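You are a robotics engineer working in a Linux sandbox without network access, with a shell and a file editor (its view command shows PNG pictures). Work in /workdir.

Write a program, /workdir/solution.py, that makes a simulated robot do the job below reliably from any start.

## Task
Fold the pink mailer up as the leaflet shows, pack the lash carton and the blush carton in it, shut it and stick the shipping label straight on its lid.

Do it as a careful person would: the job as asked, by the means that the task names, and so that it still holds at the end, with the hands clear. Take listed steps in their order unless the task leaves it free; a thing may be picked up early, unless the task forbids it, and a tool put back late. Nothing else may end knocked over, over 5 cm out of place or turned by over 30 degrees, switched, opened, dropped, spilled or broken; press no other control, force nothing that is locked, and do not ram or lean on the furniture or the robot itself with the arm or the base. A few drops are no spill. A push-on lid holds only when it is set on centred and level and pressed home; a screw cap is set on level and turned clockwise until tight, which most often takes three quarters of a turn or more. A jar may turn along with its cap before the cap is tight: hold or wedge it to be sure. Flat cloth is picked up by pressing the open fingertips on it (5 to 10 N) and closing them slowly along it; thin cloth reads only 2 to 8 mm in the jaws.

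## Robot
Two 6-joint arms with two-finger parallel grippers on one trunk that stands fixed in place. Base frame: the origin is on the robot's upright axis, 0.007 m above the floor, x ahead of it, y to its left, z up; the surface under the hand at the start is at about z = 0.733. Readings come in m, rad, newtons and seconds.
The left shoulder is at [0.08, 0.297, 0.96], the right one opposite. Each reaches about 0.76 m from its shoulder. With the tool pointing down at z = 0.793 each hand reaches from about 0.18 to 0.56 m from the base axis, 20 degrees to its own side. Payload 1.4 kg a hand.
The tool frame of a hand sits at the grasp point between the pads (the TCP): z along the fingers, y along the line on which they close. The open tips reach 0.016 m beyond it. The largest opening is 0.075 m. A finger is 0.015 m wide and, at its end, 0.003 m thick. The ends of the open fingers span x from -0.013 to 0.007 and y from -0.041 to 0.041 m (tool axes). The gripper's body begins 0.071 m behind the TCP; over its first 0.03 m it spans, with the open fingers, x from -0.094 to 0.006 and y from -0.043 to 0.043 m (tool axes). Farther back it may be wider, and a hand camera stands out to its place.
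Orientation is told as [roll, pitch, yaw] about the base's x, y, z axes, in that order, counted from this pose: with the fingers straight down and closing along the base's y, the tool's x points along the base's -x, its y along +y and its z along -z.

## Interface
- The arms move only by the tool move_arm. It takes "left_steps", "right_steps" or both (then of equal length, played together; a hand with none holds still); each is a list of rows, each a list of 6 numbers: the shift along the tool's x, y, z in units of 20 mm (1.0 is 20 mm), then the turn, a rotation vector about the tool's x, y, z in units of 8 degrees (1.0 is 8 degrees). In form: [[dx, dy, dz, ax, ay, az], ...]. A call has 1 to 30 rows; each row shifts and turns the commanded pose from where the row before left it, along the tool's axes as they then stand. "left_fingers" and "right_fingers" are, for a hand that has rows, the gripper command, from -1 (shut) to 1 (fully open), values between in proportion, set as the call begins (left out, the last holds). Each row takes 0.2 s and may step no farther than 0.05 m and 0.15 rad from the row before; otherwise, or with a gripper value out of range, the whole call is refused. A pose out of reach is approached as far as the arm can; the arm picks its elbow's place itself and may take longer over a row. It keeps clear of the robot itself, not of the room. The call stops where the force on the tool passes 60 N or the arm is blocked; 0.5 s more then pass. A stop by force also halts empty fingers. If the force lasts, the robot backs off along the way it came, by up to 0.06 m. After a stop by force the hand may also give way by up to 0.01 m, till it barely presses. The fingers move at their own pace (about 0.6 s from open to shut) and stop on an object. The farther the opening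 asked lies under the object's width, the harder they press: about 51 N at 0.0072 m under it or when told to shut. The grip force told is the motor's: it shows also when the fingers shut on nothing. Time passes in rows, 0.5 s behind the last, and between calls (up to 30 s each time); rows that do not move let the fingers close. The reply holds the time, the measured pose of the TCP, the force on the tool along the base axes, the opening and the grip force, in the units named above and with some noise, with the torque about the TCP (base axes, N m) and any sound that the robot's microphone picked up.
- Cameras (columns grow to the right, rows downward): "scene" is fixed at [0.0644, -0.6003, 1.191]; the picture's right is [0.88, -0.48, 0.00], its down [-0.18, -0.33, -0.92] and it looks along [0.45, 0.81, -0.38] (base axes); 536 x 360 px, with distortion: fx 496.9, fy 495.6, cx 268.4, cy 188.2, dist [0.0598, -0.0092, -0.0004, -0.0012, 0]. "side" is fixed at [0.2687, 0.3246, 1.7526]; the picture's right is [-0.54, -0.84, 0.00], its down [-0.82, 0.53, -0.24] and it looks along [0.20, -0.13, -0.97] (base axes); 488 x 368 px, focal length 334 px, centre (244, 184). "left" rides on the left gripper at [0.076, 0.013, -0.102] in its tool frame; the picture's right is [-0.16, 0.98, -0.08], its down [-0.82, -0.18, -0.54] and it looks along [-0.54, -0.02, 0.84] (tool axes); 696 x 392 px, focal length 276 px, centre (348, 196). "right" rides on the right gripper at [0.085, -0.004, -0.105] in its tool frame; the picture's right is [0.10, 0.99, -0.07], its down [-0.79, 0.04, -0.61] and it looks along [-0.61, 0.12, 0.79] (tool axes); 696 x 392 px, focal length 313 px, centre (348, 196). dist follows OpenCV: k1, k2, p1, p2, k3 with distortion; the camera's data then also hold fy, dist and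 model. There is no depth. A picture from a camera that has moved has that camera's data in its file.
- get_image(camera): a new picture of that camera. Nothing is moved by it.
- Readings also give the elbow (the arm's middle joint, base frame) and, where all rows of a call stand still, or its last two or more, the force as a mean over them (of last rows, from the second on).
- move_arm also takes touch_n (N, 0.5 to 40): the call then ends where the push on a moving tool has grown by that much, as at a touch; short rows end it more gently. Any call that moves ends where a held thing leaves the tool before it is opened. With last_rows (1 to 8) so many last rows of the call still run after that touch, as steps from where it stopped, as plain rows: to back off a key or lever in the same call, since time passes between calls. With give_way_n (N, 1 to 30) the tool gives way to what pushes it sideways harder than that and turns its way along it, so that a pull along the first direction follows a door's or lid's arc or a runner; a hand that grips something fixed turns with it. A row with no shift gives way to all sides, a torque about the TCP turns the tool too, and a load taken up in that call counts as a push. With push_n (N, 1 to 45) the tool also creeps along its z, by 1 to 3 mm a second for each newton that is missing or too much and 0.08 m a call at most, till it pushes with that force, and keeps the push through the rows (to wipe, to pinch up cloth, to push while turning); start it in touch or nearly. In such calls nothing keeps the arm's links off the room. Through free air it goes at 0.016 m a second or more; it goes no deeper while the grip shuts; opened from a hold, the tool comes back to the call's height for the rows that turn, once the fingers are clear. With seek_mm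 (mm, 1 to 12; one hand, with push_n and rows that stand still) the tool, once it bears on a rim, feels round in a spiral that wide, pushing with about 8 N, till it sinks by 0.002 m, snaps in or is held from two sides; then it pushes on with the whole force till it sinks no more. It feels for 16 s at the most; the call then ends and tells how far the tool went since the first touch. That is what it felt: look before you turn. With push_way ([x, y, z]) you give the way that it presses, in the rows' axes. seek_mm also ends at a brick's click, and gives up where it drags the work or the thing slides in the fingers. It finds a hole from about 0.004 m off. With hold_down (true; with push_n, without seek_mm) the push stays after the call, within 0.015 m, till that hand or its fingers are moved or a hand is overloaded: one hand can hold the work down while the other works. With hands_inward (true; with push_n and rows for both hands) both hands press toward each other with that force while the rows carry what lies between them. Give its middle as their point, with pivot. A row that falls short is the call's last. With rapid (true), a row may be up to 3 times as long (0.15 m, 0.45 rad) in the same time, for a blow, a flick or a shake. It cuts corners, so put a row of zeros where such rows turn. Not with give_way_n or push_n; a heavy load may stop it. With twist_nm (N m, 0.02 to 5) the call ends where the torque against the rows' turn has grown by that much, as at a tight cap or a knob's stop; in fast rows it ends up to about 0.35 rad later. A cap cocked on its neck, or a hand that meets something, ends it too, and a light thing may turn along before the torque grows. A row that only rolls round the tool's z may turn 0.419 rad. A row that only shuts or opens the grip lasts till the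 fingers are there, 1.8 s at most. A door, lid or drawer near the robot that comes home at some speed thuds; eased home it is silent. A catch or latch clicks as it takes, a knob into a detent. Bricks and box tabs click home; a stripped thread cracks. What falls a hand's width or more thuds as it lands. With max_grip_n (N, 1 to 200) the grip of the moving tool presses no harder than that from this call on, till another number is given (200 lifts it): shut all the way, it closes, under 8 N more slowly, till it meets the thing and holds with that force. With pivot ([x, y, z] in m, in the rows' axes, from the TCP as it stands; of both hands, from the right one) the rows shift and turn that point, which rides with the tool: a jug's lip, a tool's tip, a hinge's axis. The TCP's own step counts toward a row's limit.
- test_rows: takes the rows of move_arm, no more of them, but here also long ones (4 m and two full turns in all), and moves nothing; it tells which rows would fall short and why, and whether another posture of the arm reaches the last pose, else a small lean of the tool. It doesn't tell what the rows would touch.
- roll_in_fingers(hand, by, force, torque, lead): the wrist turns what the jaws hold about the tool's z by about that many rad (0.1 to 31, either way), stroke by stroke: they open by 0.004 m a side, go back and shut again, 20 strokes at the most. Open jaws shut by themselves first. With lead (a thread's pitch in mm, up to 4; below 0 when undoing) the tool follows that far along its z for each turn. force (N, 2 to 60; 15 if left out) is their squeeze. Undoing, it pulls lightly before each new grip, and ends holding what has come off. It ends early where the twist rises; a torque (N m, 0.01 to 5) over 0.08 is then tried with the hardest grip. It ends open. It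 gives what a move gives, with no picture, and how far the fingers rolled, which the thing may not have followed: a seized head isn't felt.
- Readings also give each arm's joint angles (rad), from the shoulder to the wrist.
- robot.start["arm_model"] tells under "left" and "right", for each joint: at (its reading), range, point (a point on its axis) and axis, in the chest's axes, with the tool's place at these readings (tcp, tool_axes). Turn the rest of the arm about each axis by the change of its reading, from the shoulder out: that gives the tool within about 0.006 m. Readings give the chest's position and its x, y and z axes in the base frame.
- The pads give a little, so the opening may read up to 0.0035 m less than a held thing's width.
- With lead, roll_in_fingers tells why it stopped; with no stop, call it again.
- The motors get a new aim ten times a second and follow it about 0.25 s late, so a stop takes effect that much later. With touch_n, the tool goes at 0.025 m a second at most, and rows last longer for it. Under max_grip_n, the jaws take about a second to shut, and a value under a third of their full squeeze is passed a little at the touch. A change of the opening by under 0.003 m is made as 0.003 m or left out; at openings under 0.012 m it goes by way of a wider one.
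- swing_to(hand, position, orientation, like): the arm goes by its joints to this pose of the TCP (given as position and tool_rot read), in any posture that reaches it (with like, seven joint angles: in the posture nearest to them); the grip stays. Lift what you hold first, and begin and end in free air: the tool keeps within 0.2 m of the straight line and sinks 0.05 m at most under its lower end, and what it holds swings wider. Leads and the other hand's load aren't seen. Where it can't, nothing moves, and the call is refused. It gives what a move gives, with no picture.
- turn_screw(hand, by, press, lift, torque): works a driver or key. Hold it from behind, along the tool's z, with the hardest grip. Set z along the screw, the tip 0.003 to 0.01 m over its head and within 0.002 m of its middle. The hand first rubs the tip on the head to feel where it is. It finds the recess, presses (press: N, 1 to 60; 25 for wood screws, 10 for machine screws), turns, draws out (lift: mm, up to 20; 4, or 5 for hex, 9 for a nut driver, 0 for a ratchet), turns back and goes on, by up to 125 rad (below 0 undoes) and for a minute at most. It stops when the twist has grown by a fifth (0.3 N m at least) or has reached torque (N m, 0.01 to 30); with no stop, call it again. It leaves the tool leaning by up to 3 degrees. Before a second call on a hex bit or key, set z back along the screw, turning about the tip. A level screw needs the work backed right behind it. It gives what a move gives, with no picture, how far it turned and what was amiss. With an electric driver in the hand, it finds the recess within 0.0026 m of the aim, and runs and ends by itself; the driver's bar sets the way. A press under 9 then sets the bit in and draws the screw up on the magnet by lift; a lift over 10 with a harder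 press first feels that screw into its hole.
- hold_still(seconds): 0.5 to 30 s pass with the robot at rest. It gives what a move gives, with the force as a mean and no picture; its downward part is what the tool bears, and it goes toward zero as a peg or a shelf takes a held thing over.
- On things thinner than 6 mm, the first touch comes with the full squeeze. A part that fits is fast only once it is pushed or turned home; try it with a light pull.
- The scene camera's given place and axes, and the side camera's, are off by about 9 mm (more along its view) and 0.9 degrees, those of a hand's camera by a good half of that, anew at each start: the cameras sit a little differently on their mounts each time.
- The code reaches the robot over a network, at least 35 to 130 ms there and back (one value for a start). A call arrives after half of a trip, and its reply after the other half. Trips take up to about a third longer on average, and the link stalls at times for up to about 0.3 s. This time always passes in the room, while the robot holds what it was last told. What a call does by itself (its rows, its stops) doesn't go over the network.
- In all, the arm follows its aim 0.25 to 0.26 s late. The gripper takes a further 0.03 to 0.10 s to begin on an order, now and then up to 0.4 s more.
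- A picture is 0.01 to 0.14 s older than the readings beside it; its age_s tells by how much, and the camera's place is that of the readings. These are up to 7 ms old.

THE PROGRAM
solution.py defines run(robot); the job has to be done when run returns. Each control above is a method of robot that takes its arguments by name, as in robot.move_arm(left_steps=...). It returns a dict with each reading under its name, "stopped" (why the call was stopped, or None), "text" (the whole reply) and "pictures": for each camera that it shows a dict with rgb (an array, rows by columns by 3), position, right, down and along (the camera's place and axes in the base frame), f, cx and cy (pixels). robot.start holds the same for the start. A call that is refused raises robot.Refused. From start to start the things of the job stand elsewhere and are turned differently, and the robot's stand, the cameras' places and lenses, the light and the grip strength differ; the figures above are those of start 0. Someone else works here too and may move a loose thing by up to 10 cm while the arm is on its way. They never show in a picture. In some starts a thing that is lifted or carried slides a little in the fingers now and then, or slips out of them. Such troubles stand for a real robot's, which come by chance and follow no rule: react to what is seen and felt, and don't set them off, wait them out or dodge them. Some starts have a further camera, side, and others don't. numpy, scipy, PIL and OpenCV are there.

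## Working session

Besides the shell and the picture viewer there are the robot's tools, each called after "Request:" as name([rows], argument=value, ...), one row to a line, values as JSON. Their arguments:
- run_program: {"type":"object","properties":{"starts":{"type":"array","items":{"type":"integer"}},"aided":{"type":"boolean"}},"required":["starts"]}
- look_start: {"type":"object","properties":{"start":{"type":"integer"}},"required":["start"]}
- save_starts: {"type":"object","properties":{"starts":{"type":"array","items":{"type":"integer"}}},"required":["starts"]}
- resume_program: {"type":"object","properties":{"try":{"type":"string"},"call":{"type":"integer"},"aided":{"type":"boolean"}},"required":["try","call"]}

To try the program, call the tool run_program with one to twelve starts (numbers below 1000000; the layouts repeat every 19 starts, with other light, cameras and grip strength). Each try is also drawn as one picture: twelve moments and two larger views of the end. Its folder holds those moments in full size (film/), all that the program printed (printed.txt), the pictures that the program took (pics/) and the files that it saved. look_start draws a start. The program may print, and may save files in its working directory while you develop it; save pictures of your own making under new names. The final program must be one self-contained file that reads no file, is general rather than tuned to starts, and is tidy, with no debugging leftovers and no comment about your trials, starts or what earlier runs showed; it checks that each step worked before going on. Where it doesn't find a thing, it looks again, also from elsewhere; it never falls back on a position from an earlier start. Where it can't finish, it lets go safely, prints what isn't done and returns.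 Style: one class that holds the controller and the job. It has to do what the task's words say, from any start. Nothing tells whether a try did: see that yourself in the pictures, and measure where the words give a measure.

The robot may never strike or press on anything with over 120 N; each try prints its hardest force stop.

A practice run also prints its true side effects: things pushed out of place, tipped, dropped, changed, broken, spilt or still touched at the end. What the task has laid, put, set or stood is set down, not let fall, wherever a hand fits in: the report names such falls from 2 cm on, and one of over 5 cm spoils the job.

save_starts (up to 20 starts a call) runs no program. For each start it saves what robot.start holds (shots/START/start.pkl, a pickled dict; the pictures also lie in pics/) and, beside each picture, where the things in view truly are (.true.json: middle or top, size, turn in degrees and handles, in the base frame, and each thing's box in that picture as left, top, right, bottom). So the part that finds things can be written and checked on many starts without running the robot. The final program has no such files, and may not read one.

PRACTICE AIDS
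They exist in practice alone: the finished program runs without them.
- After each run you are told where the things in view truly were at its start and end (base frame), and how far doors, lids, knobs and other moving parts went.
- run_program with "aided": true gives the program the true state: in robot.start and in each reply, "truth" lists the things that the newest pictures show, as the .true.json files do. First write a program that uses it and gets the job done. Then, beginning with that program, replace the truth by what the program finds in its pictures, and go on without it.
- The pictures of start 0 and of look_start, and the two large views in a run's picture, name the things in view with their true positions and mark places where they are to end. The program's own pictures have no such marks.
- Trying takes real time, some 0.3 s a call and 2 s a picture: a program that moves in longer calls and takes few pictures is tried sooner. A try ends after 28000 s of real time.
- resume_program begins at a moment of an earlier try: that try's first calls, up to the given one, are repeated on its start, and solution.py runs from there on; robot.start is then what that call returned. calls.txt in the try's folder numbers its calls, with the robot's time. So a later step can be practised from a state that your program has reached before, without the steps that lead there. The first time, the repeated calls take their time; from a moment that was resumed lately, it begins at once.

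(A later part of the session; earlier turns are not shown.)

View /workdir/start0/pics/000_scene.png

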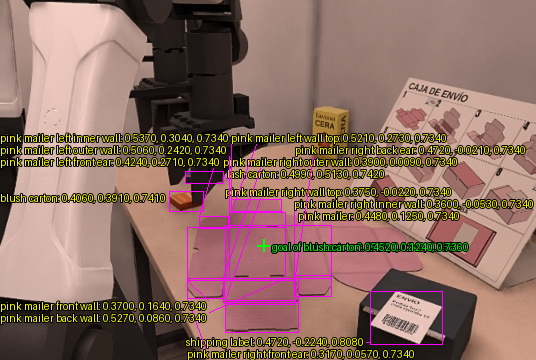

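```bash
cd /workdir && python3 tab.py; cat tab.py mont.py; python3 -c "
import cv2; print(cv2.imread('v/sides.png').shape)"
```

```text
0 L [0.3022, 0.256, 0.9474] R [0.2722, 0.0045, 0.9468] scene [ 0.0644 -0.6003  1.191 ] 496.9 side [0.2687 0.3246 1.7526]
    pink mailer [0.448, 0.125, 0.734] [0.196, 0.113, 0.003] -116.0 0
    lash carton [0.499, 0.513, 0.742] [0.092, 0.044, 0.018] -24.0 0
    blush carton [0.406, 0.391, 0.741] [0.056, 0.056, 0.017] -83.0 0
    shipping label [0.472, -0.224, 0.808] [0.06, 0.085, 0.0] -63.0 0
1 L [0.307, 0.1291, 0.9648] R [0.3106, -0.119, 0.9639] scene [ 0.2657 -0.9242  1.2062] 482.3 side [0.6692 0.1091 1.8185]
    pink mailer [0.48, -0.071, 0.751] [0.196, 0.113, 0.003] 98.0 0
    lash carton [0.362, 0.16, 0.759] [0.093, 0.044, 0.018] -79.0 0
    blush carton [0.524, 0.339, 0.758] [0.055, 0.055, 0.017] 86.0 0
    shipping label [0.455, -0.429, 0.825] [0.06, 0.085, 0.0] -96.0 0
2 L [0.3061, 0.2481, 0.9486] R [0.369, -0.4608, 0.9487] scene [ 0.693  -0.8335  1.2093] 477.5 side [ 0.0973 -0.1904  1.7629]
    pink mailer [0.403, 0.031, 0.736] [0.196, 0.113, 0.003] -145.0 0
    lash carton [0.534, 0.415, 0.743] [0.089, 0.042, 0.017] 149.0 0
    blush carton [0.425, 0.345, 0.744] [0.056, 0.056, 0.019] 123.0 0
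    shipping label [0.435, -0.27, 0.81] [0.06, 0.085, 0.0] -135.0 0
3 L [0.3228, 0.2289, 0.9453] R [0.3243, -0.0763, 0.9444] scene [ 0.3597 -0.8847  1.065 ] 501.8 side [ 0.173  -0.1485  2.1306]
    pink mailer [0.447, 0.091, 0.732] [0.196, 0.113, 0.003] -61.0 0
    lash carton [0.367, 0.349, 0.739] [0.096, 0.045, 0.017] -21.0 0
    blush carton [0.655, 0.348, 0.739] [0.051, 0.051, 0.017] 36.0 0
    shipping label [0.482, -0.341, 0.805] [0.06, 0.085, 0.0] -98.0 0
4 L [0.3163, 0.2358, 0.9765] R [0.2671, -0.0569, 0.9553] scene [ 0.0386 -0.671   1.051 ] 482.3 side [ 0.0484 -0.1794  2.0181]
    pink mailer [0.383, 0.061, 0.742] [0.196, 0.113, 0.003] -61.0 0
    lash carton [0.612, 0.335, 0.749] [0.098, 0.046, 0.016] -119.0 0
    blush carton [0.444, 0.355, 0.75] [0.055, 0.055, 0.017] -107.0 0
    shipping label [0.52, -0.219, 0.816] [0.06, 0.085, 0.0] -123.0 0
5 L [0.3224, 0.2325, 1.0153] R [0.3257, -0.0724, 0.9491] scene [ 0.2795 -0.7572  1.2049] 465.0 side [0.567  0.1562 1.7584]
    pink mailer [0.424, 0.062, 0.737] [0.196, 0.113, 0.003] 134.0 0
    lash carton [0.475, 0.383, 0.744] [0.102, 0.048, 0.016] 7.0 0
    blush carton [0.636, 0.342, 0.745] [0.05, 0.05, 0.019] -109.0 0
    shipping label [0.467, -0.303, 0.81] [0.06, 0.085, 0.0] -67.0 0
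6 L [0.2837, 0.4362, 1.0161] R [0.3427, -0.1895, 0.9576] scene [-0.0619 -0.8097  1.3029] 468.4 side [0.3088 0.032  1.8801]
    pink mailer [0.543, -0.074, 0.745] [0.196, 0.113, 0.003] 85.0 0
    lash carton [0.442, 0.169, 0.751] [0.101, 0.048, 0.016] 150.0 0
    blush carton [0.713, 0.104, 0.752] [0.051, 0.051, 0.018] -174.0 0
    shipping label [0.279, -0.461, 0.818] [0.06, 0.085, 0.0] -108.0 0
7 L [0.3305, 0.2577, 0.9561] R [0.2665, -0.0555, 0.9569] scene [ 0.197  -0.7301  1.232 ] 492.0 side [ 0.255  -0.0045  1.7715]
    pink mailer [0.438, 0.067, 0.744] [0.196, 0.113, 0.003] -120.0 0
    lash carton [0.371, 0.334, 0.751] [0.103, 0.049, 0.017] 91.0 0
    blush carton [0.466, 0.375, 0.751] [0.048, 0.048, 0.017] -131.0 0
    shipping label [0.464, -0.27, 0.817] [0.06, 0.085, 0.0] -65.0 0
8 L [0.307, 0.1342, 0.9525] R [0.2654, -0.0643, 1.0] scene [ 0.0517 -0.7958  1.246 ] 477.5 side [ 0.743  -0.2081  1.8027]
    pink mailer [0.439, 0.029, 0.739] [0.196, 0.113, 0.003] -67.0 0
    lash carton [0.352, 0.321, 0.745] [0.091, 0.043, 0.016] -5.0 0
    blush carton [0.463, 0.28, 0.747] [0.049, 0.049, 0.019] 39.0 0
    shipping label [0.562, -0.421, 0.812] [0.06, 0.085, 0.0] -58.0 0
9 L [0.2852, 0.5681, 0.9544] R [0.3196, -0.0941, 0.9534] scene [ 0.1466 -0.6401  1.1709] 496.9 side [0.2714 0.3288 1.7695]
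    pink mailer [0.439, 0.037, 0.74] [0.196, 0.113, 0.003] -90.0 0
    lash carton [0.579, 0.375, 0.748] [0.101, 0.048, 0.018] 176.0 0
    blush carton [0.628, 0.262, 0.748] [0.05, 0.05, 0.018] -131.0 0
    shipping label [0.562, -0.211, 0.814] [0.06, 0.085, 0.0] -124.0 0
10 L [0.2752, 0.2828, 0.9628] R [0.2729, 0.011, 0.9624] scene [ 0.1596 -0.7355  1.1147] 472.8 side [ 0.0026 -0.1646  2.0752]
    pink mailer [0.301, 0.164, 0.749] [0.196, 0.113, 0.003] -108.0 0
    lash carton [0.575, 0.371, 0.756] [0.089, 0.042, 0.017] 18.0 0
    blush carton [0.356, 0.461, 0.757] [0.05, 0.05, 0.019] -146.0 0
    shipping label [0.512, -0.244, 0.823] [0.06, 0.085, 0.0] -78.0 0
11 L [0.2734, 0.2856, 0.9884] R [0.272, 0.0141, 0.9597] scene [ 0.6919 -0.7144  1.1749] 474.2 side [-0.0279 -0.2122  2.129 ]
    pink mailer [0.342, 0.224, 0.747] [0.196, 0.113, 0.003] -103.0 0
    lash carton [0.593, 0.473, 0.754] [0.1, 0.047, 0.016] 39.0 0
    blush carton [0.294, 0.443, 0.754] [0.053, 0.053, 0.017] 48.0 0
    shipping label [0.499, -0.273, 0.821] [0.06, 0.085, 0.0] -63.0 0
12 L [0.267, 0.4625, 0.9853] R [0.308, -0.1291, 0.979] scene [ 0.0526 -0.8695  1.2333] 477.5 side [0.0999 0.0331 1.8229]
    pink mailer [0.431, -0.052, 0.739] [0.196, 0.113, 0.003] -104.0 0
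    lash carton [0.59, 0.329, 0.746] [0.097, 0.046, 0.017] -130.0 0
    blush carton [0.572, 0.235, 0.747] [0.054, 0.054, 0.019] -6.0 0
    shipping label [0.515, -0.459, 0.813] [0.06, 0.085, 0.0] -136.0 0
13 L [0.283, 0.274, 0.9826] R [0.2726, -0.016, 0.9495] scene [ 0.2144 -0.6476  1.1453] 472.8 side [ 0.2151 -0.0318  1.7408]
    pink mailer [0.391, 0.144, 0.737] [0.196, 0.113, 0.003] -127.0 0
    lash carton [0.451, 0.528, 0.744] [0.1, 0.047, 0.017] 107.0 0
    blush carton [0.397, 0.434, 0.745] [0.052, 0.052, 0.019] -50.0 0
    shipping label [0.56, -0.177, 0.811] [0.06, 0.085, 0.0] -73.0 0
14 L [0.2152, 0.5084, 1.0155] R [0.2662, -0.0663, 0.9923] scene [ 0.2224 -0.7417  1.1019] 477.5 side [0.2392 0.3295 1.7602]
    pink mailer [0.401, 0.072, 0.741] [0.196, 0.113, 0.003] -77.0 0
    lash carton [0.481, 0.36, 0.748] [0.097, 0.046, 0.018] -154.0 0
    blush carton [0.652, 0.398, 0.748] [0.049, 0.049, 0.018] 136.0 0
    shipping label [0.524, -0.24, 0.815] [0.06, 0.085, 0.0] -49.0 0
15 L [0.3207, 0.2294, 1.0161] R [0.267, -0.0556, 0.9557] scene [ 0.1523 -0.7461  1.0604] 477.5 side [ 0.0412 -0.0501  2.0903]
    pink mailer [0.354, 0.031, 0.743] [0.196, 0.113, 0.003] -89.0 0
    lash carton [0.266, 0.363, 0.75] [0.089, 0.042, 0.018] 163.0 0
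    blush carton [0.383, 0.398, 0.751] [0.053, 0.053, 0.018] -34.0 0
    shipping label [0.498, -0.21, 0.817] [0.06, 0.085, 0.0] -74.0 0
16 L [0.3123, 0.2424, 0.9612] R [0.2895, -0.4203, 0.9583] scene [ 0.5253 -0.8899  1.2115] 482.3 side [ 0.1434 -0.1401  1.8147]
    pink mailer [0.403, 0.027, 0.748] [0.196, 0.113, 0.003] -72.0 0
    lash carton [0.348, 0.333, 0.755] [0.093, 0.044, 0.018] 87.0 0
    blush carton [0.651, 0.378, 0.755] [0.053, 0.053, 0.017] -75.0 0
    shipping label [0.575, -0.238, 0.821] [0.06, 0.085, 0.0] -74.0 0
17 L [0.373, 0.2358, 0.9573] R [0.3229, -0.0882, 0.9572] scene [ 0.4987 -0.7532  1.2753] 414.3 side [0.1488 0.0966 2.0986]
    pink mailer [0.446, 0.031, 0.745] [0.196, 0.113, 0.003] -128.0 0
    lash carton [0.711, 0.212, 0.752] [0.095, 0.045, 0.017] 154.0 0
    blush carton [0.557, 0.375, 0.752] [0.048, 0.048, 0.018] -151.0 0
    shipping label [0.576, -0.304, 0.818] [0.06, 0.085, 0.0] -112.0 0
18 L [0.3648, 0.4754, 0.9438] R [0.3173, -0.2311, 1.0037] scene [ 0.1263 -0.9186  1.2541] 477.5 side [ 0.525  -0.1174  1.8885]
    pink mailer [0.401, -0.124, 0.732] [0.196, 0.113, 0.003] -99.0 0
    lash carton [0.479, 0.153, 0.739] [0.091, 0.043, 0.018] 37.0 0
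    blush carton [0.557, 0.27, 0.74] [0.049, 0.049, 0.019] -18.0 0
    shipping label [0.446, -0.536, 0.805] [0.06, 0.085, 0.0] -91.0 0
{'pink mailer right outer wall', 'pink mailer lid', 'shipping label', 'pink mailer left outer wall', 'pink mailer right front ear', 'pink mailer front wall', 'pink mailer right back ear', 'pink mailer right inner wall', 'pink mailer left back ear', 'pink mailer left inner wall', 'pink mailer left lid wing', 'pink mailer right lid wing', 'pink mailer tuck flap', 'pink mailer back wall', 'label feeder', 'pink mailer', 'lash carton', 'pink mailer right wall top', 'pink mailer left front ear', 'pink mailer left wall top', 'pink mailer inside', 'blush carton'}
import json,glob,pickle,numpy as np,sys
def truth(i):
    T={}
    for f in glob.glob(f'shots/{i}/pics/*.true.json'):
        for t in json.load(open(f))['things']: T[t['name']]=t
    return T
if __name__=='__main__':
  names=set()
  for i in range(19):
    T=truth(i); names|=set(T)
    d=pickle.load(open(f'shots/{i}/start.pkl','rb'))
    print(i,'L',d['left_position'],'R',d['right_position'],'scene',d['pictures']['scene']['position'],d['pictures']['scene']['f'],'side',d['pictures']['side']['position'])
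    for n in ['pink mailer','lash carton','blush carton','shipping label']:
        t=T.get(n)
        if t: print('   ',n,t['centre'],t['size'],t['yaw'],t['tilt'])
  print(names)
import sys,cv2,numpy as np,glob
# usage: mont.py out cols width files...
def mont(out,cols,w,files,labels=None):
    ims=[]
    for i,f in enumerate(files):
        im=cv2.imread(f) if isinstance(f,str) else f
        s=w/im.shape[1]; im=cv2.resize(im,None,fx=s,fy=s,interpolation=cv2.INTER_AREA if s<1 else cv2.INTER_CUBIC)
        im=im[:,:w].copy()
        t=labels[i] if labels else (f.split('/')[-1] if isinstance(f,str) else str(i))
        cv2.putText(im,t,(3,14),0,0.45,(0,0,0),3); cv2.putText(im,t,(3,14),0,0.45,(0,255,255),1); ims.append(im)
    rows=[]
    for i in range(0,len(ims),cols):
        r=ims[i:i+cols]; h=max(x.shape[0] for x in r); R=np.zeros((h,w*cols,3),np.uint8)
        for j,x in enumerate(r): R[:x.shape[0],j*w:j*w+x.shape[1]]=x
        rows.append(R)
    cv2.imwrite(out,np.vstack(rows))
if __name__=='__main__': mont(sys.argv[1],int(sys.argv[2]),int(sys.argv[3]),sys.argv[4:])
(1840, 1952, 3)
```

View /workdir/v/sides.png

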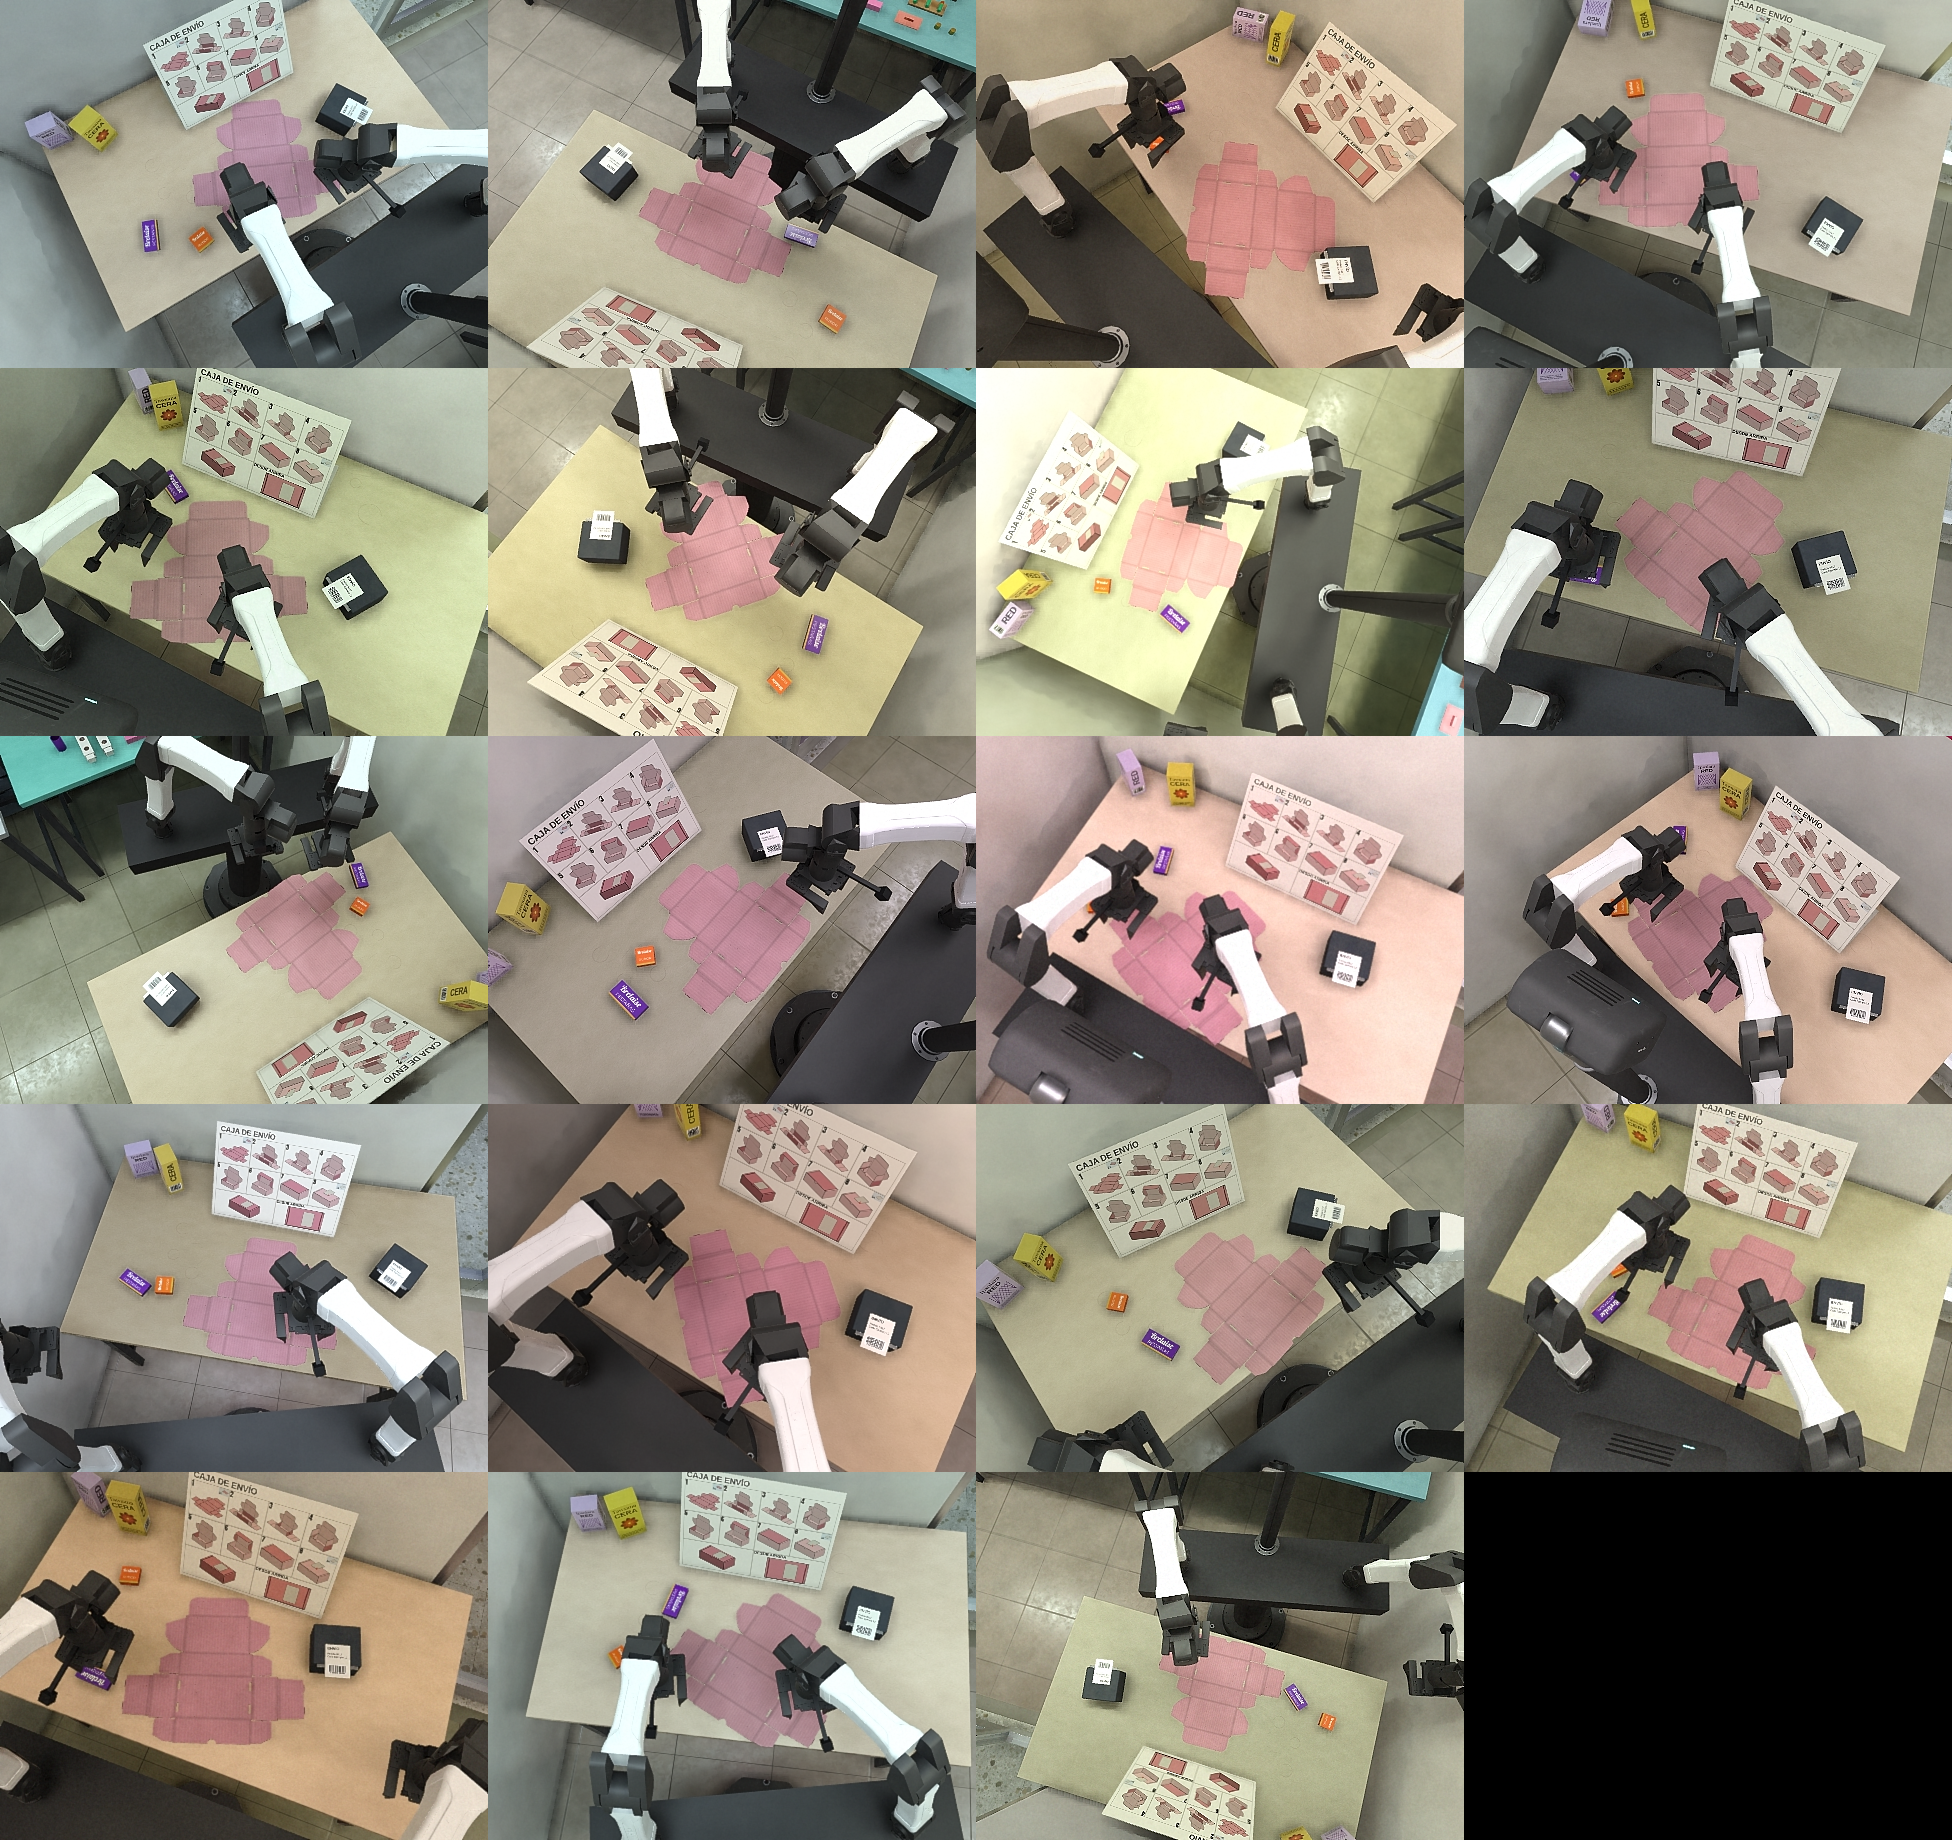

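```bash
cd /workdir && cat > t11.py <<'E'
from des import *
def J(B): j=MailerJob.__new__(MailerJob); j.box=B; return j
def m(h,sp):
    b,r,bg,t=own(h,sp); q=arm_joints(h,sp[0]@pose(-TIP))[0]/DEG
    return f'r{r:.0f} b{bg:.0f} t{t:.0f} q{q[2:].round()}'
print('grip at 33')
for B in [(400,40,0),(400,100,0),(400,100,-20),(420,60,25)]:
  for al in [(72,10),(68,25),(75,20)]:
    print(B,al,[m('left',J(BX(*B)).by_wall('left','back',w,(-108,178),along=slant(*al))) for w in (33,90)])
print('over')
for B in [(410,60,0),(450,60,0),(430,60,-25),(430,120,-25),(460,100,-15)]:
  for phi in (15,25,35):
    out=[]
    for w in (90,115,144):
        inw=-folded({'back':w})['back'][:3,1]; al=np.sin(phi*DEG)*inw+[np.cos(phi*DEG),0,0]
        out.append(m('left',J(BX(*B)).by_wall('left','back',w,(-108,178),along=al)))
    print(B,phi,out)
print('front')
for B in [(430,60,-25),(430,120,-25),(460,100,-15),(450,80,-35)]:
  for phi in (30,38,46):
    out=[]
    for w in (50,100,144):
        inw=folded({'front':w})['front'][:3,1]; al=np.sin(phi*DEG)*inw+[np.cos(phi*DEG),0,0]
        out.append(m('right',J(BX(*B)).by_wall('right','front',w,(-100,-100),along=al)))
    print(B,phi,out)
E
python3 t11.py | sed 's/\. / /g; s/  */ /g'
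```

```text
grip at 33
(400, 40, 0) (72, 10) ['r18 b230 t38 q[-20 -66 -70 -10.]', 'r18 b219 t56 q[ 27 -81 -70 -65.]']
(400, 40, 0) (68, 25) ['r30 b254 t47 q[ 5 -102 -58 14.]', 'r33 b202 t68 q[ 44 -112 -55 -45.]']
(400, 40, 0) (75, 20) ['r21 b251 t32 q[ 2 -107 -67 17.]', 'r23 b205 t48 q[ 43 -119 -65 -41.]']
(400, 100, 0) (72, 10) ['r16 b197 t38 q[-37 -38 -72 -31.]', 'r16 b202 t56 q[ 15 -49 -72 -93.]']
(400, 100, 0) (68, 25) ['r25 b249 t47 q[ 0 -88 -63 3.]', 'r26 b202 t68 q[ 40 -95 -62 -60.]']
(400, 100, 0) (75, 20) ['r16 b241 t32 q[ -5 -87 -72 2.]', 'r16 b205 t48 q[ 36 -93 -72 -62.]']
(400, 100, -20) (72, 10) ['r-51 b112 t39 q[-76 15 -69 -66.]', 'r-16 b129 t56 q[ -37 12 -67 -134.]']
(400, 100, -20) (68, 25) ['r1 b161 t47 q[-69 -26 -68 -25.]', 'r19 b213 t68 q[ 3 -43 -68 -99.]']
(400, 100, -20) (75, 20) ['r-20 b136 t32 q[-76 -8 -75 -41.]', 'r-0 b176 t48 q[ -13 -16 -74 -118.]']
(420, 60, 25) (72, 10) ['r27 b197 t38 q[ 26 -122 -61 19.]', 'r25 b158 t56 q[ 60 -132 -53 -29.]']
(420, 60, 25) (68, 25) ['r42 b182 t47 q[ 38 -136 -44 31.]', 'r18 b132 t68 q[ 67 -138 -31 -24.]']
(420, 60, 25) (75, 20) ['r32 b186 t32 q[ 36 -146 -53 35.]', 'r17 b140 t48 q[ 68 -153 -42 -19.]']
over
(410, 60, 0) 15 ['r11 b187 t48 q[ -3 -26 -74 -107.]', 'r5 b167 t42 q[ 33 -64 -76 -113.]', 'r-1 b95 t20 q[ 61 -121 -80 -118.]']
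(410, 60, 0) 25 ['r23 b204 t75 q[ 1 -36 -65 -95.]', 'r22 b164 t66 q[ 41 -79 -66 -96.]', 'r13 b85 t36 q[ 72 -153 -68 -96.]']
(410, 60, 0) 35 ['r30 b212 t103 q[ 1 -38 -55 -88.]', 'r30 b162 t91 q[ 44 -84 -54 -88.]', 'r7 b75 t53 q[ 78 -164 -53 -88.]']
(450, 60, 0) 15 ['r12 b181 t48 q[ -18 -20 -74 -106.]', 'r7 b205 t42 q[ 23 -62 -76 -111.]', 'r5 b135 t20 q[ 53 -121 -80 -113.]']
(450, 60, 0) 25 ['r23 b201 t75 q[-14 -29 -65 -94.]', 'r22 b203 t66 q[ 31 -76 -66 -95.]', 'r20 b125 t36 q[ 63 -146 -68 -95.]']
(450, 60, 0) 35 ['r30 b210 t103 q[-13 -32 -55 -88.]', 'r30 b201 t91 q[ 34 -81 -54 -88.]', 'r16 b112 t53 q[ 69 -154 -53 -88.]']
(430, 60, -25) 15 ['r-47 b64 t44 q[ -76 45 -63 -149.]', 'r-57 b101 t42 q[ -45 28 -65 -175.]', 'r-29 b131 t20 q[-13 12 -67 147.]']
(430, 60, -25) 25 ['r-34 b82 t69 q[ -76 32 -58 -133.]', 'r-34 b157 t66 q[ -23 -2 -63 -152.]', 'r-55 b169 t36 q[ 7 -21 -71 173.]']
(430, 60, -25) 35 ['r-25 b97 t97 q[ -76 23 -51 -121.]', 'r-16 b197 t91 q[ -7 -25 -58 -134.]', 'r-36 b174 t53 q[ 28 -61 -70 -154.]']
(430, 120, -25) 15 ['r-53 b50 t45 q[ -76 50 -57 -156.]', 'r-60 b75 t42 q[-57 40 -59 177.]', 'r-23 b113 t20 q[-20 21 -59 140.]']
(430, 120, -25) 25 ['r-41 b67 t68 q[ -76 39 -53 -141.]', 'r-47 b130 t66 q[ -31 12 -58 -165.]', 'r-38 b147 t36 q[ -2 -2 -64 156.]']
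(430, 120, -25) 35 ['r-31 b82 t96 q[ -76 29 -48 -130.]', 'r-30 b175 t91 q[ -14 -11 -55 -148.]', 'r-61 b174 t53 q[ 16 -32 -67 179.]']
(460, 100, -15) 15 ['r-44 b71 t44 q[ -76 42 -65 -145.]', 'r-52 b120 t42 q[ -35 19 -68 -170.]', 'r-33 b141 t20 q[ -6 4 -71 151.]']
(460, 100, -15) 25 ['r-31 b90 t70 q[ -76 29 -59 -128.]', 'r-27 b174 t66 q[ -15 -11 -65 -145.]', 'r-58 b179 t36 q[ 16 -35 -74 -176.]']
(460, 100, -15) 35 ['r-22 b104 t99 q[ -76 20 -52 -117.]', 'r-9 b208 t91 q[ -1 -33 -58 -127.]', 'r-23 b172 t53 q[ 36 -78 -70 -141.]']
front
(430, 60, -25) 30 ['r3 b-3 t4 q[ 66 -175 -15 38.]', 'r30 b95 t10 q[ 55 -138 33 10.]', 'r22 b122 t-1 q[ 33 -128 66 -15.]']
(430, 60, -25) 38 ['r22 b8 t21 q[ 62 -156 -23 34.]', 'r36 b97 t32 q[ 49 -120 30 13.]', 'r22 b135 t12 q[ 23 -98 66 1.]']
(430, 60, -25) 46 ['r29 b18 t38 q[ 56 -138 -28 30.]', 'r44 b102 t54 q[ 41 -103 27 16.]', 'r23 b151 t25 q[ 9 -71 65 16.]']
(430, 120, -25) 30 ['r16 b-3 t4 q[ 53 -162 -20 35.]', 'r38 b95 t10 q[ 47 -137 25 4.]', 'r29 b122 t-1 q[ 29 -137 59 -27.]']
(430, 120, -25) 38 ['r33 b8 t21 q[ 48 -145 -27 31.]', 'r45 b97 t32 q[ 40 -119 24 7.]', 'r26 b135 t12 q[ 20 -112 62 -14.]']
(430, 120, -25) 46 ['r44 b18 t38 q[ 41 -127 -31 27.]', 'r53 b102 t54 q[ 32 -102 22 10.]', 'r26 b151 t25 q[ 7 -85 62 0.]']
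(460, 100, -15) 30 ['r9 b49 t4 q[ 58 -169 4 46.]', 'r45 b153 t10 q[ 37 -120 43 20.]', 'r18 b191 t-1 q[ 4 -92 70 2.]']
(460, 100, -15) 38 ['r23 b49 t21 q[ 56 -155 -5 44.]', 'r50 b157 t32 q[ 30 -103 38 24.]', 'r19 b206 t12 q[-13 -60 69 20.]']
(460, 100, -15) 46 ['r34 b53 t38 q[ 51 -140 -13 41.]', 'r54 b161 t54 q[ 22 -88 34 28.]', 'r21 b195 t25 q[-33 -32 65 34.]']
(450, 80, -35) 30 ['r20 b-5 t4 q[ 52 -158 -30 30.]', 'r33 b81 t10 q[ 52 -142 17 -1.]', 'r27 b105 t-1 q[ 38 -151 53 -34.]']
(450, 80, -35) 38 ['r39 b8 t21 q[ 46 -139 -35 25.]', 'r39 b82 t32 q[ 46 -124 17 1.]', 'r31 b117 t12 q[ 31 -128 57 -23.]']
(450, 80, -35) 46 ['r46 b22 t38 q[ 39 -121 -38 19.]', 'r47 b87 t54 q[ 38 -107 16 3.]', 'r29 b132 t25 q[ 21 -104 59 -11.]']
```

```bash
cd /workdir && python3 - <<'E'
s=open('src/e_fold.py').read()
a=s.index('    def crease_back(self):'); b=s.index('    def crease_front(self):')
s=s[:a]+'''    def crease_back(self):
        """Raises the back wall and the lid by the left wing and folds them right over."""
        def point(angle, lean, place=(-108, 182), lift=0, pad=0):
            push = lift * np.array([0, -np.sin(angle * DEG), np.cos(angle * DEG)])
            return self.by_wall("left", "back", angle, place, push, pad, slant(lean, 32 * np.cos(angle * DEG)))
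        self.move(fingers={"left": 56}, left=[point(25, 52, (-175, 130), pad=28), point(6, 52, (-165, 140), pad=28), point(6, 52, pad=28)])
        status(self, "under", "left"); snap(self, "bl")
        self.move(left=[point(20, 62, lift=0.5, pad=28), point(30, 72, lift=1, pad=20)])
        status(self, "30", "left"); snap(self, "bl")
        self.move(fingers={"left": 0}, squeeze=200, left=[point(32, 72, lift=1)] * 2)
        status(self, "grip", "left")
        self.move(left=[point(50, 70, lift=2.5), point(70, 65, lift=2.5), point(90, 60, lift=2.5)])
        status(self, 90, "left"); snap(self, "f")
        self.move(left=[self.by_wall("left", "back", 90, (-108, 182), (0, -2, -6), dip=30)])
        self.let_go("right", (-100, -30, 100))
        self.move(right=[self.stand_by("right")])
        status(self, "alone", "left")
        self.box = self.box @ pose((0, 50, 0))
        self.fold_over("left", "back", (-108, 182), (95, 115, 130, 144), 1.5, 6, 30)

'''+s[b:]
s=s.replace("pad=0, along=None, on=BASE):\n        \"\"\"A path point at which","pad=0, along=None, on=BASE, dip=42):\n        \"\"\"A path point at which")
s=s.replace("along = 0.62 * inward + [0.79, 0, 0] if","along = np.sin(dip * DEG) * inward + [np.cos(dip * DEG), 0, 0] if")
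s=s.replace("angles, inward, down):","angles, inward, down, dip=42):").replace("(0, way * inward * np.sin(a * DEG), -down))]})","(0, way * inward * np.sin(a * DEG), -down), dip=dip)]})").replace("(0, 0, -down * (a - 70) / 70)) for","(0, 0, -down * (a - 70) / 70), dip=dip) for")
open('src/e_fold.py','w').write(s)
E
./build.sh dev/e10.py dev/chain.py; python3 rep.py x=400 y=60 yaw=-83 k=2
```

```text
[2 5.8] hold r[ -9 -11 6] F[ 1 -0 28] w0.0 box[-0 0 -0] -0 | R.tip>floor:14
[4 10.4] V l[-112 90 47] F[-7 -1 4] w30.3 box[ 0 -0 -0] -0 lbe=52 | R.tip>floor:14 L.tip>table:5 L.tip>left_back_ear:7
[5 12.5] free l[-150 88 15] F[ 1 -3 1] w30.0 box[ 0 -0 -0] -0 lbe=21 | R.tip>floor:14 L.tip>left_back_ear:7
[6 13.8] under l[-119 90 27] F[-1 2 0] w30.0 box[ 0 -0 -0] -0 lbe=29 | R.tip>floor:14 L.tip>left_back_ear:1
[7 14.7] ear l[-120 91 25] F[-0 0 -1] w2.3 box[ 2 1 -0] 0 lbe=42 | R.tip>floor:15 L.tip>left_back_ear:31
[8 15.8] 15 l[-120 82 32] F[ 1 3 -4] w2.2 box[ 3 -1 -0] 1 bw=13 lbe=42 | L.tip>left_back_ear:50 R.tip>floor:19
[9 16.9] 32 l[-119 69 39] F[ 1 3 -3] w2.3 box[ 5 -4 -0] 1 bw=29 lbe=41 | R.tip>floor:40 L.tip>left_back_ear:56
[10 18.0] 50 l[-119 56 43] F[ 0 3 -2] w2.3 box[ 6 -4 -0] 1 bw=47 lbe=40 | R.tip>floor:18 L.tip>left_back_ear:51
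[11 19.3] 25 l[-119 73 37] F[ 0 -3 1] w2.3 box[ 6 -3 -0] 1 bw=24 lbe=41 | R.tip>floor:15 L.tip>left_back_ear:35
[13 20.4] seen | R.tip>floor:7 L.tip>left_back_ear:1
[14 22.7] under l[-99 186 32] F[-2 -4 1] w56.1 box[ 0 0 -0] -0 bw=17 lbe=21 | R.tip>floor:13 L.fing>left_wing:2
[15 24.2] 30 l[-95 156 78] F[ 1 3 -2] w56.1 box[ 0 0 -0] -0 bw=32 lbe=21 llw=5 | R.tip>floor:7 L.fing>left_wing:2
[16 25.1] grip l[-104 160 66] F[ 2 -0 -2] w2.5 box[ 0 0 -0] -0 bw=29 lbe=21 llw=28 l=-3 | R.tip>floor:7 L.fing>left_wing:14 L.tip>left_wing:13
[17 28.0] 90 l[-116 55 111] F[-1 3 -6] w2.6 box[ 4 -1 -0] 2 bw=88 lbe=21 | R.tip>floor:26 L.tip>left_wing:46 L.fing>left_wing:21 L.fin>left_wing:41
[20 33.1] alone l[-114 44 110] F[-0 1 3] w2.5 box[ 1 -31 1] -3 bw=78 lbe=21 llw=4 l=8 | R.tip>floor:15 L.tip>left_wing:18 L.fing>left_wing:10 L.fin>left_wing:16
[21 34.0] 95 l[-110 25 108] F[ 1 -4 3] w2.4 box[ 1 -60 1] -5 bw=71 lbe=21 llw=6 l=17 | L.tip>left_wing:14 L.fing>left_wing:7 L.fin>left_wing:32
[22 35.1] 115 l[-112 -4 107] F[-4 3 5] w2.5 box[ 1 -58 -0] -5 bw=84 lbe=21 llw=6 l=27 | L.tip>left_wing:17 L.fing>left_wing:7 L.fin>left_wing:45
[23 36.2] 130 l[-110 -26 99] F[-5 0 10] w2.6 box[ 5 -56 -0] -5 bw=95 lbe=21 llw=5 l=34 | L.tip>left_wing:13 L.fing>left_wing:10 L.fin>left_wing:11
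[24 37.1] 144 l[-107 -41 87] F[-5 0 14] w2.4 box[ 10 -54 -0] -5 bw=103 lbe=21 llw=3 l=44 | L.tip>left_wing:13 L.fing>left_wing:11 L.fin>left_wing:40
[26 44.8] back l[-110 64 120] F[ 1 -4 -0] w2.2 box[-16 -39 7] -11 tilt3 bw=62 lbe=21 llw=10 l=20 | L.tip>left_wing:41 L.fing>left_wing:17 L.fin>left_wing:51
[27 44.8] seen | 
took 8 s
```

View /workdir/v/rep.png

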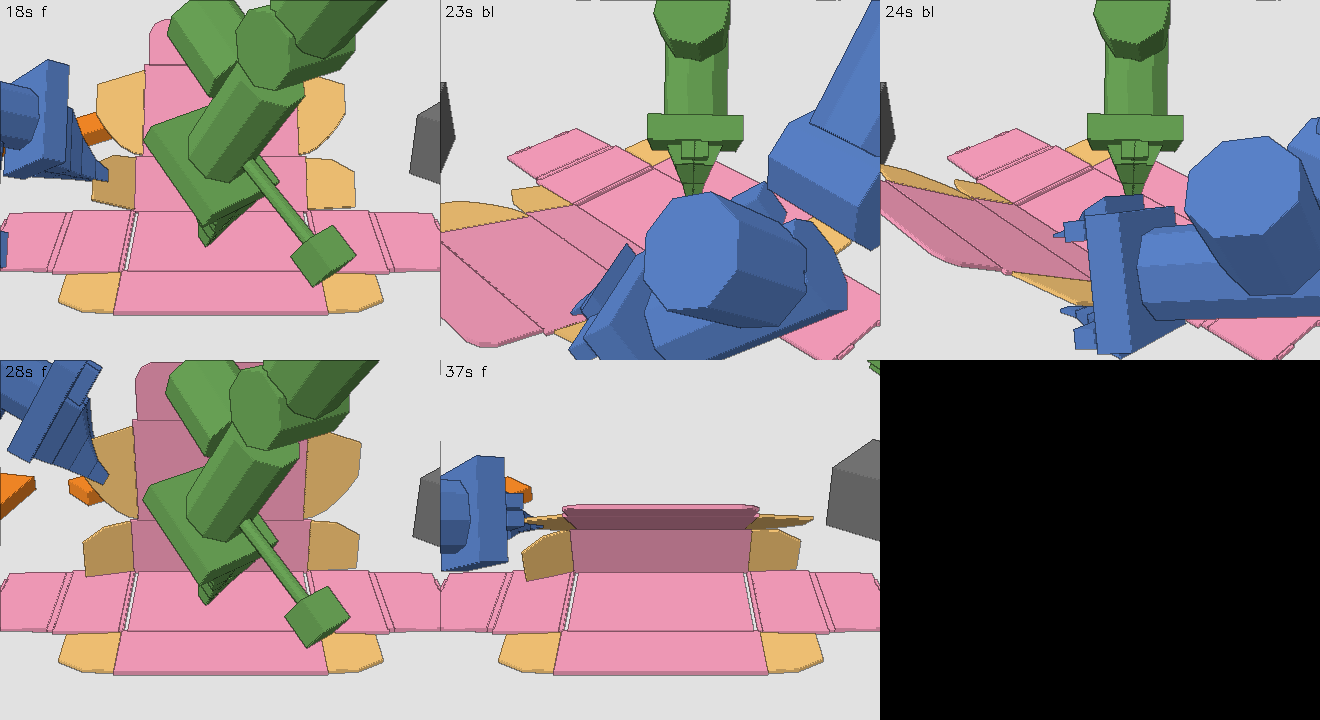

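```bash
cd /workdir && python3 - <<'E'
s=open('src/e_fold.py').read()
a=s.index('        self.move(left=[point(50, 70'); b=s.index('    def crease_front(self):')
s=s[:a]+'''        for angle, lean in ((55, 70), (88, 63)):
            self.move(left=[point(angle - 13, lean, self.grasp("left", "back"), 2), point(angle, lean, self.grasp("left", "back"), 2)])
            status(self, angle, "left")
        self.move(left=[self.by_wall("left", "back", 90, self.grasp("left", "back"), (0, -2, -3), dip=27)])
        place = self.grasp("left", "back")
        self.move(left=[self.by_wall("left", "back", 90, place, (0, -2, -12), dip=27)])
        self.let_go("right", (-100, -30, 100))
        self.move(right=[self.stand_by("right")])
        status(self, "alone", "left")
        self.fold_over("left", "back", place, (100, 115, 130, 142), 2, 12, 27)

    def grasp(self, hand, wall):
        """Where on the flat blank the hand holds the front or back wall's row of panels."""
        x, y, z = carry(invert(self.box), self.tip(hand)[:3, 3])
        way = PANELS[wall][1][1]
        return SIDE[hand] * x, way * (56.5 + np.hypot(y - way * 56.5, z - CARD / 2))

'''+s[b:]
a=s.index('    def fold_over('); b=s.index('    def crease_back(self):')
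s=s[:a]+'''    def fold_over(self, hand, wall, place, angles, along_arc, inward, dip=42):
        way = PANELS[wall][1][1]
        point = lambda a, turning, pressing: self.by_wall(hand, wall, a, place, folded({wall: a})[wall][:3, :3] @ [0, -way * pressing, turning], dip=dip)
        for a in angles:
            self.move(**{hand: [point(a, along_arc + (a > 135), inward * np.interp(a, (100, 140), (1, 0.25)))]})
            status(self, a, hand)
        snap(self, "f")
        self.note(self.robot.hold_still(seconds=5))
        self.move(**{hand: [point(a, along_arc * (a - 80) / 60, 3) for a in (130, 115, 100, 85)]})
        status(self, "back", hand)

'''+s[b:]
open('src/e_fold.py','w').write(s)
E
./build.sh dev/e10.py dev/chain.py; python3 rep.py x=425 y=60 yaw=-85 k=2 | tail -n +9;  python3 rep.py back0 mut=0.3 k=1 nokeep=1 | tail -n 8
```

```text
[11 19.7] 25 l[-119 72 37] F[ 1 -3 1] w2.3 box[ 5 -4 -0] 1 bw=23 lbe=41 | R.tip>floor:16 L.tip>left_back_ear:35
[13 20.8] seen | R.tip>floor:14 L.tip>left_back_ear:1
[14 23.1] under l[-100 187 32] F[-2 -4 1] w56.1 box[ 0 0 -0] -0 bw=16 lbe=22 | R.tip>floor:14 L.fing>left_wing:2
[15 24.6] 30 l[-95 156 77] F[ 1 3 -2] w56.1 box[ 0 0 -0] -0 bw=32 lbe=22 llw=5 | R.tip>floor:7 L.fing>left_wing:2
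[16 25.5] grip l[-104 160 66] F[ 1 -1 -2] w2.5 box[ 0 0 -0] -0 bw=29 lbe=22 llw=28 l=-3 | R.tip>floor:7 L.fing>left_wing:7 L.tip>left_wing:7
[17 27.0] 55 l[-102 121 99] F[ 0 2 -2] w2.5 box[ 4 1 -0] -0 bw=49 lbe=22 llw=25 l=7 | R.tip>floor:18 L.tip>left_wing:27 L.fing>left_wing:17
[18 28.7] 88 l[-108 62 112] F[-2 2 -4] w2.6 box[ 6 2 -0] -0 bw=87 lbe=22 llw=3 | R.tip>floor:26 L.tip>left_wing:20 L.fing>left_wing:25 L.fin>left_wing:41
[22 34.5] alone l[-111 60 111] F[-0 3 11] w2.5 box[6 0 2] -1 tilt1 bw=88 lbe=22 l=3 | R.tip>floor:17 L.tip>left_wing:11 L.fing>left_wing:8 L.fin>left_wing:11
[23 35.4] 100 l[-113 42 109] F[-2 4 11] w2.6 box[ 5 -2 2] -2 tilt1 bw=97 lbe=22 l=4 | L.tip>left_wing:13 L.fing>left_wing:8 L.fin>left_wing:20
[24 36.5] 115 l[-114 19 102] F[-1 3 7] w2.6 box[ 1 -7 1] -5 bw=106 lbe=21 llw=6 l=10 | L.tip>left_wing:12 L.fing>left_wing:10 L.fin>left_wing:37
[25 37.6] 130 l[-114 -8 87] F[-3 1 7] w2.6 box[ 4 -7 0] -4 bw=124 lbe=7 llw=4 l=7 | L.tip>left_wing:7 L.fing>left_wing:6 L.fin>left_wing:5
[26 38.5] 142 l[-113 -23 72] F[-3 3 7] w2.5 box[ 7 -6 -0] -4 bw=135 lbe=3 llw=3 l=7 | L.tip>left_wing:37 L.fing>left_wing:9 L.fin>left_wing:38
[28 46.2] back l[-108 63 109] F[ 2 -3 3] w2.1 box[ 3 -18 5] -8 tilt3 bw=82 lbe=22 llw=8 low=3 | L.tip>left_wing:36 L.fing>left_wing:17 L.fin>left_wing:43
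[29 46.2] seen | 
took 8 s
[9 34.5] alone l[-114 58 108] F[-1 2 11] w2.5 box[ 1 -16 5] -7 tilt3 bw=84 lbe=22 lfe=3 llw=8 low=3 l=6 | R.tip>floor:16 L.tip>left_wing:24 L.fing>left_wing:19 L.fin>left_wing:43
[10 35.4] 100 l[-116 41 106] F[-3 3 11] w2.5 box[ 1 -17 4] -8 tilt2 bw=93 lbe=22 llw=9 l=7 | L.tip>left_wing:6 L.fing>left_wing:7 L.fin>left_wing:5
[11 36.5] 115 l[-114 17 100] F[-2 3 7] w2.5 box[ 0 -19 0] -10 bw=105 lbe=21 llw=10 l=11 | L.tip>left_wing:13 L.fing>left_wing:11 L.fin>left_wing:14
[12 37.6] 130 l[-113 -10 86] F[-2 1 6] w2.5 box[ 7 -17 0] -8 bw=123 lbe=7 llw=7 l=7 | L.tip>left_wing:9 L.fing>left_wing:10 L.fin>left_wing:7
[13 38.5] 142 l[-112 -26 70] F[-2 2 6] w2.5 box[ 11 -17 -0] -7 bw=135 lbe=3 llw=5 l=7 | L.tip>left_wing:23 L.fing>left_wing:16 L.fin>left_wing:26
[15 46.2] back l[-108 62 108] F[ 2 -4 2] w2.5 box[ 7 -18 6] -7 tilt3 bw=83 lbe=22 llw=7 low=3 | L.tip>left_wing:30 L.fing>left_wing:10 L.fin>left_wing:47
[16 46.2] seen | 
took 5 s
```

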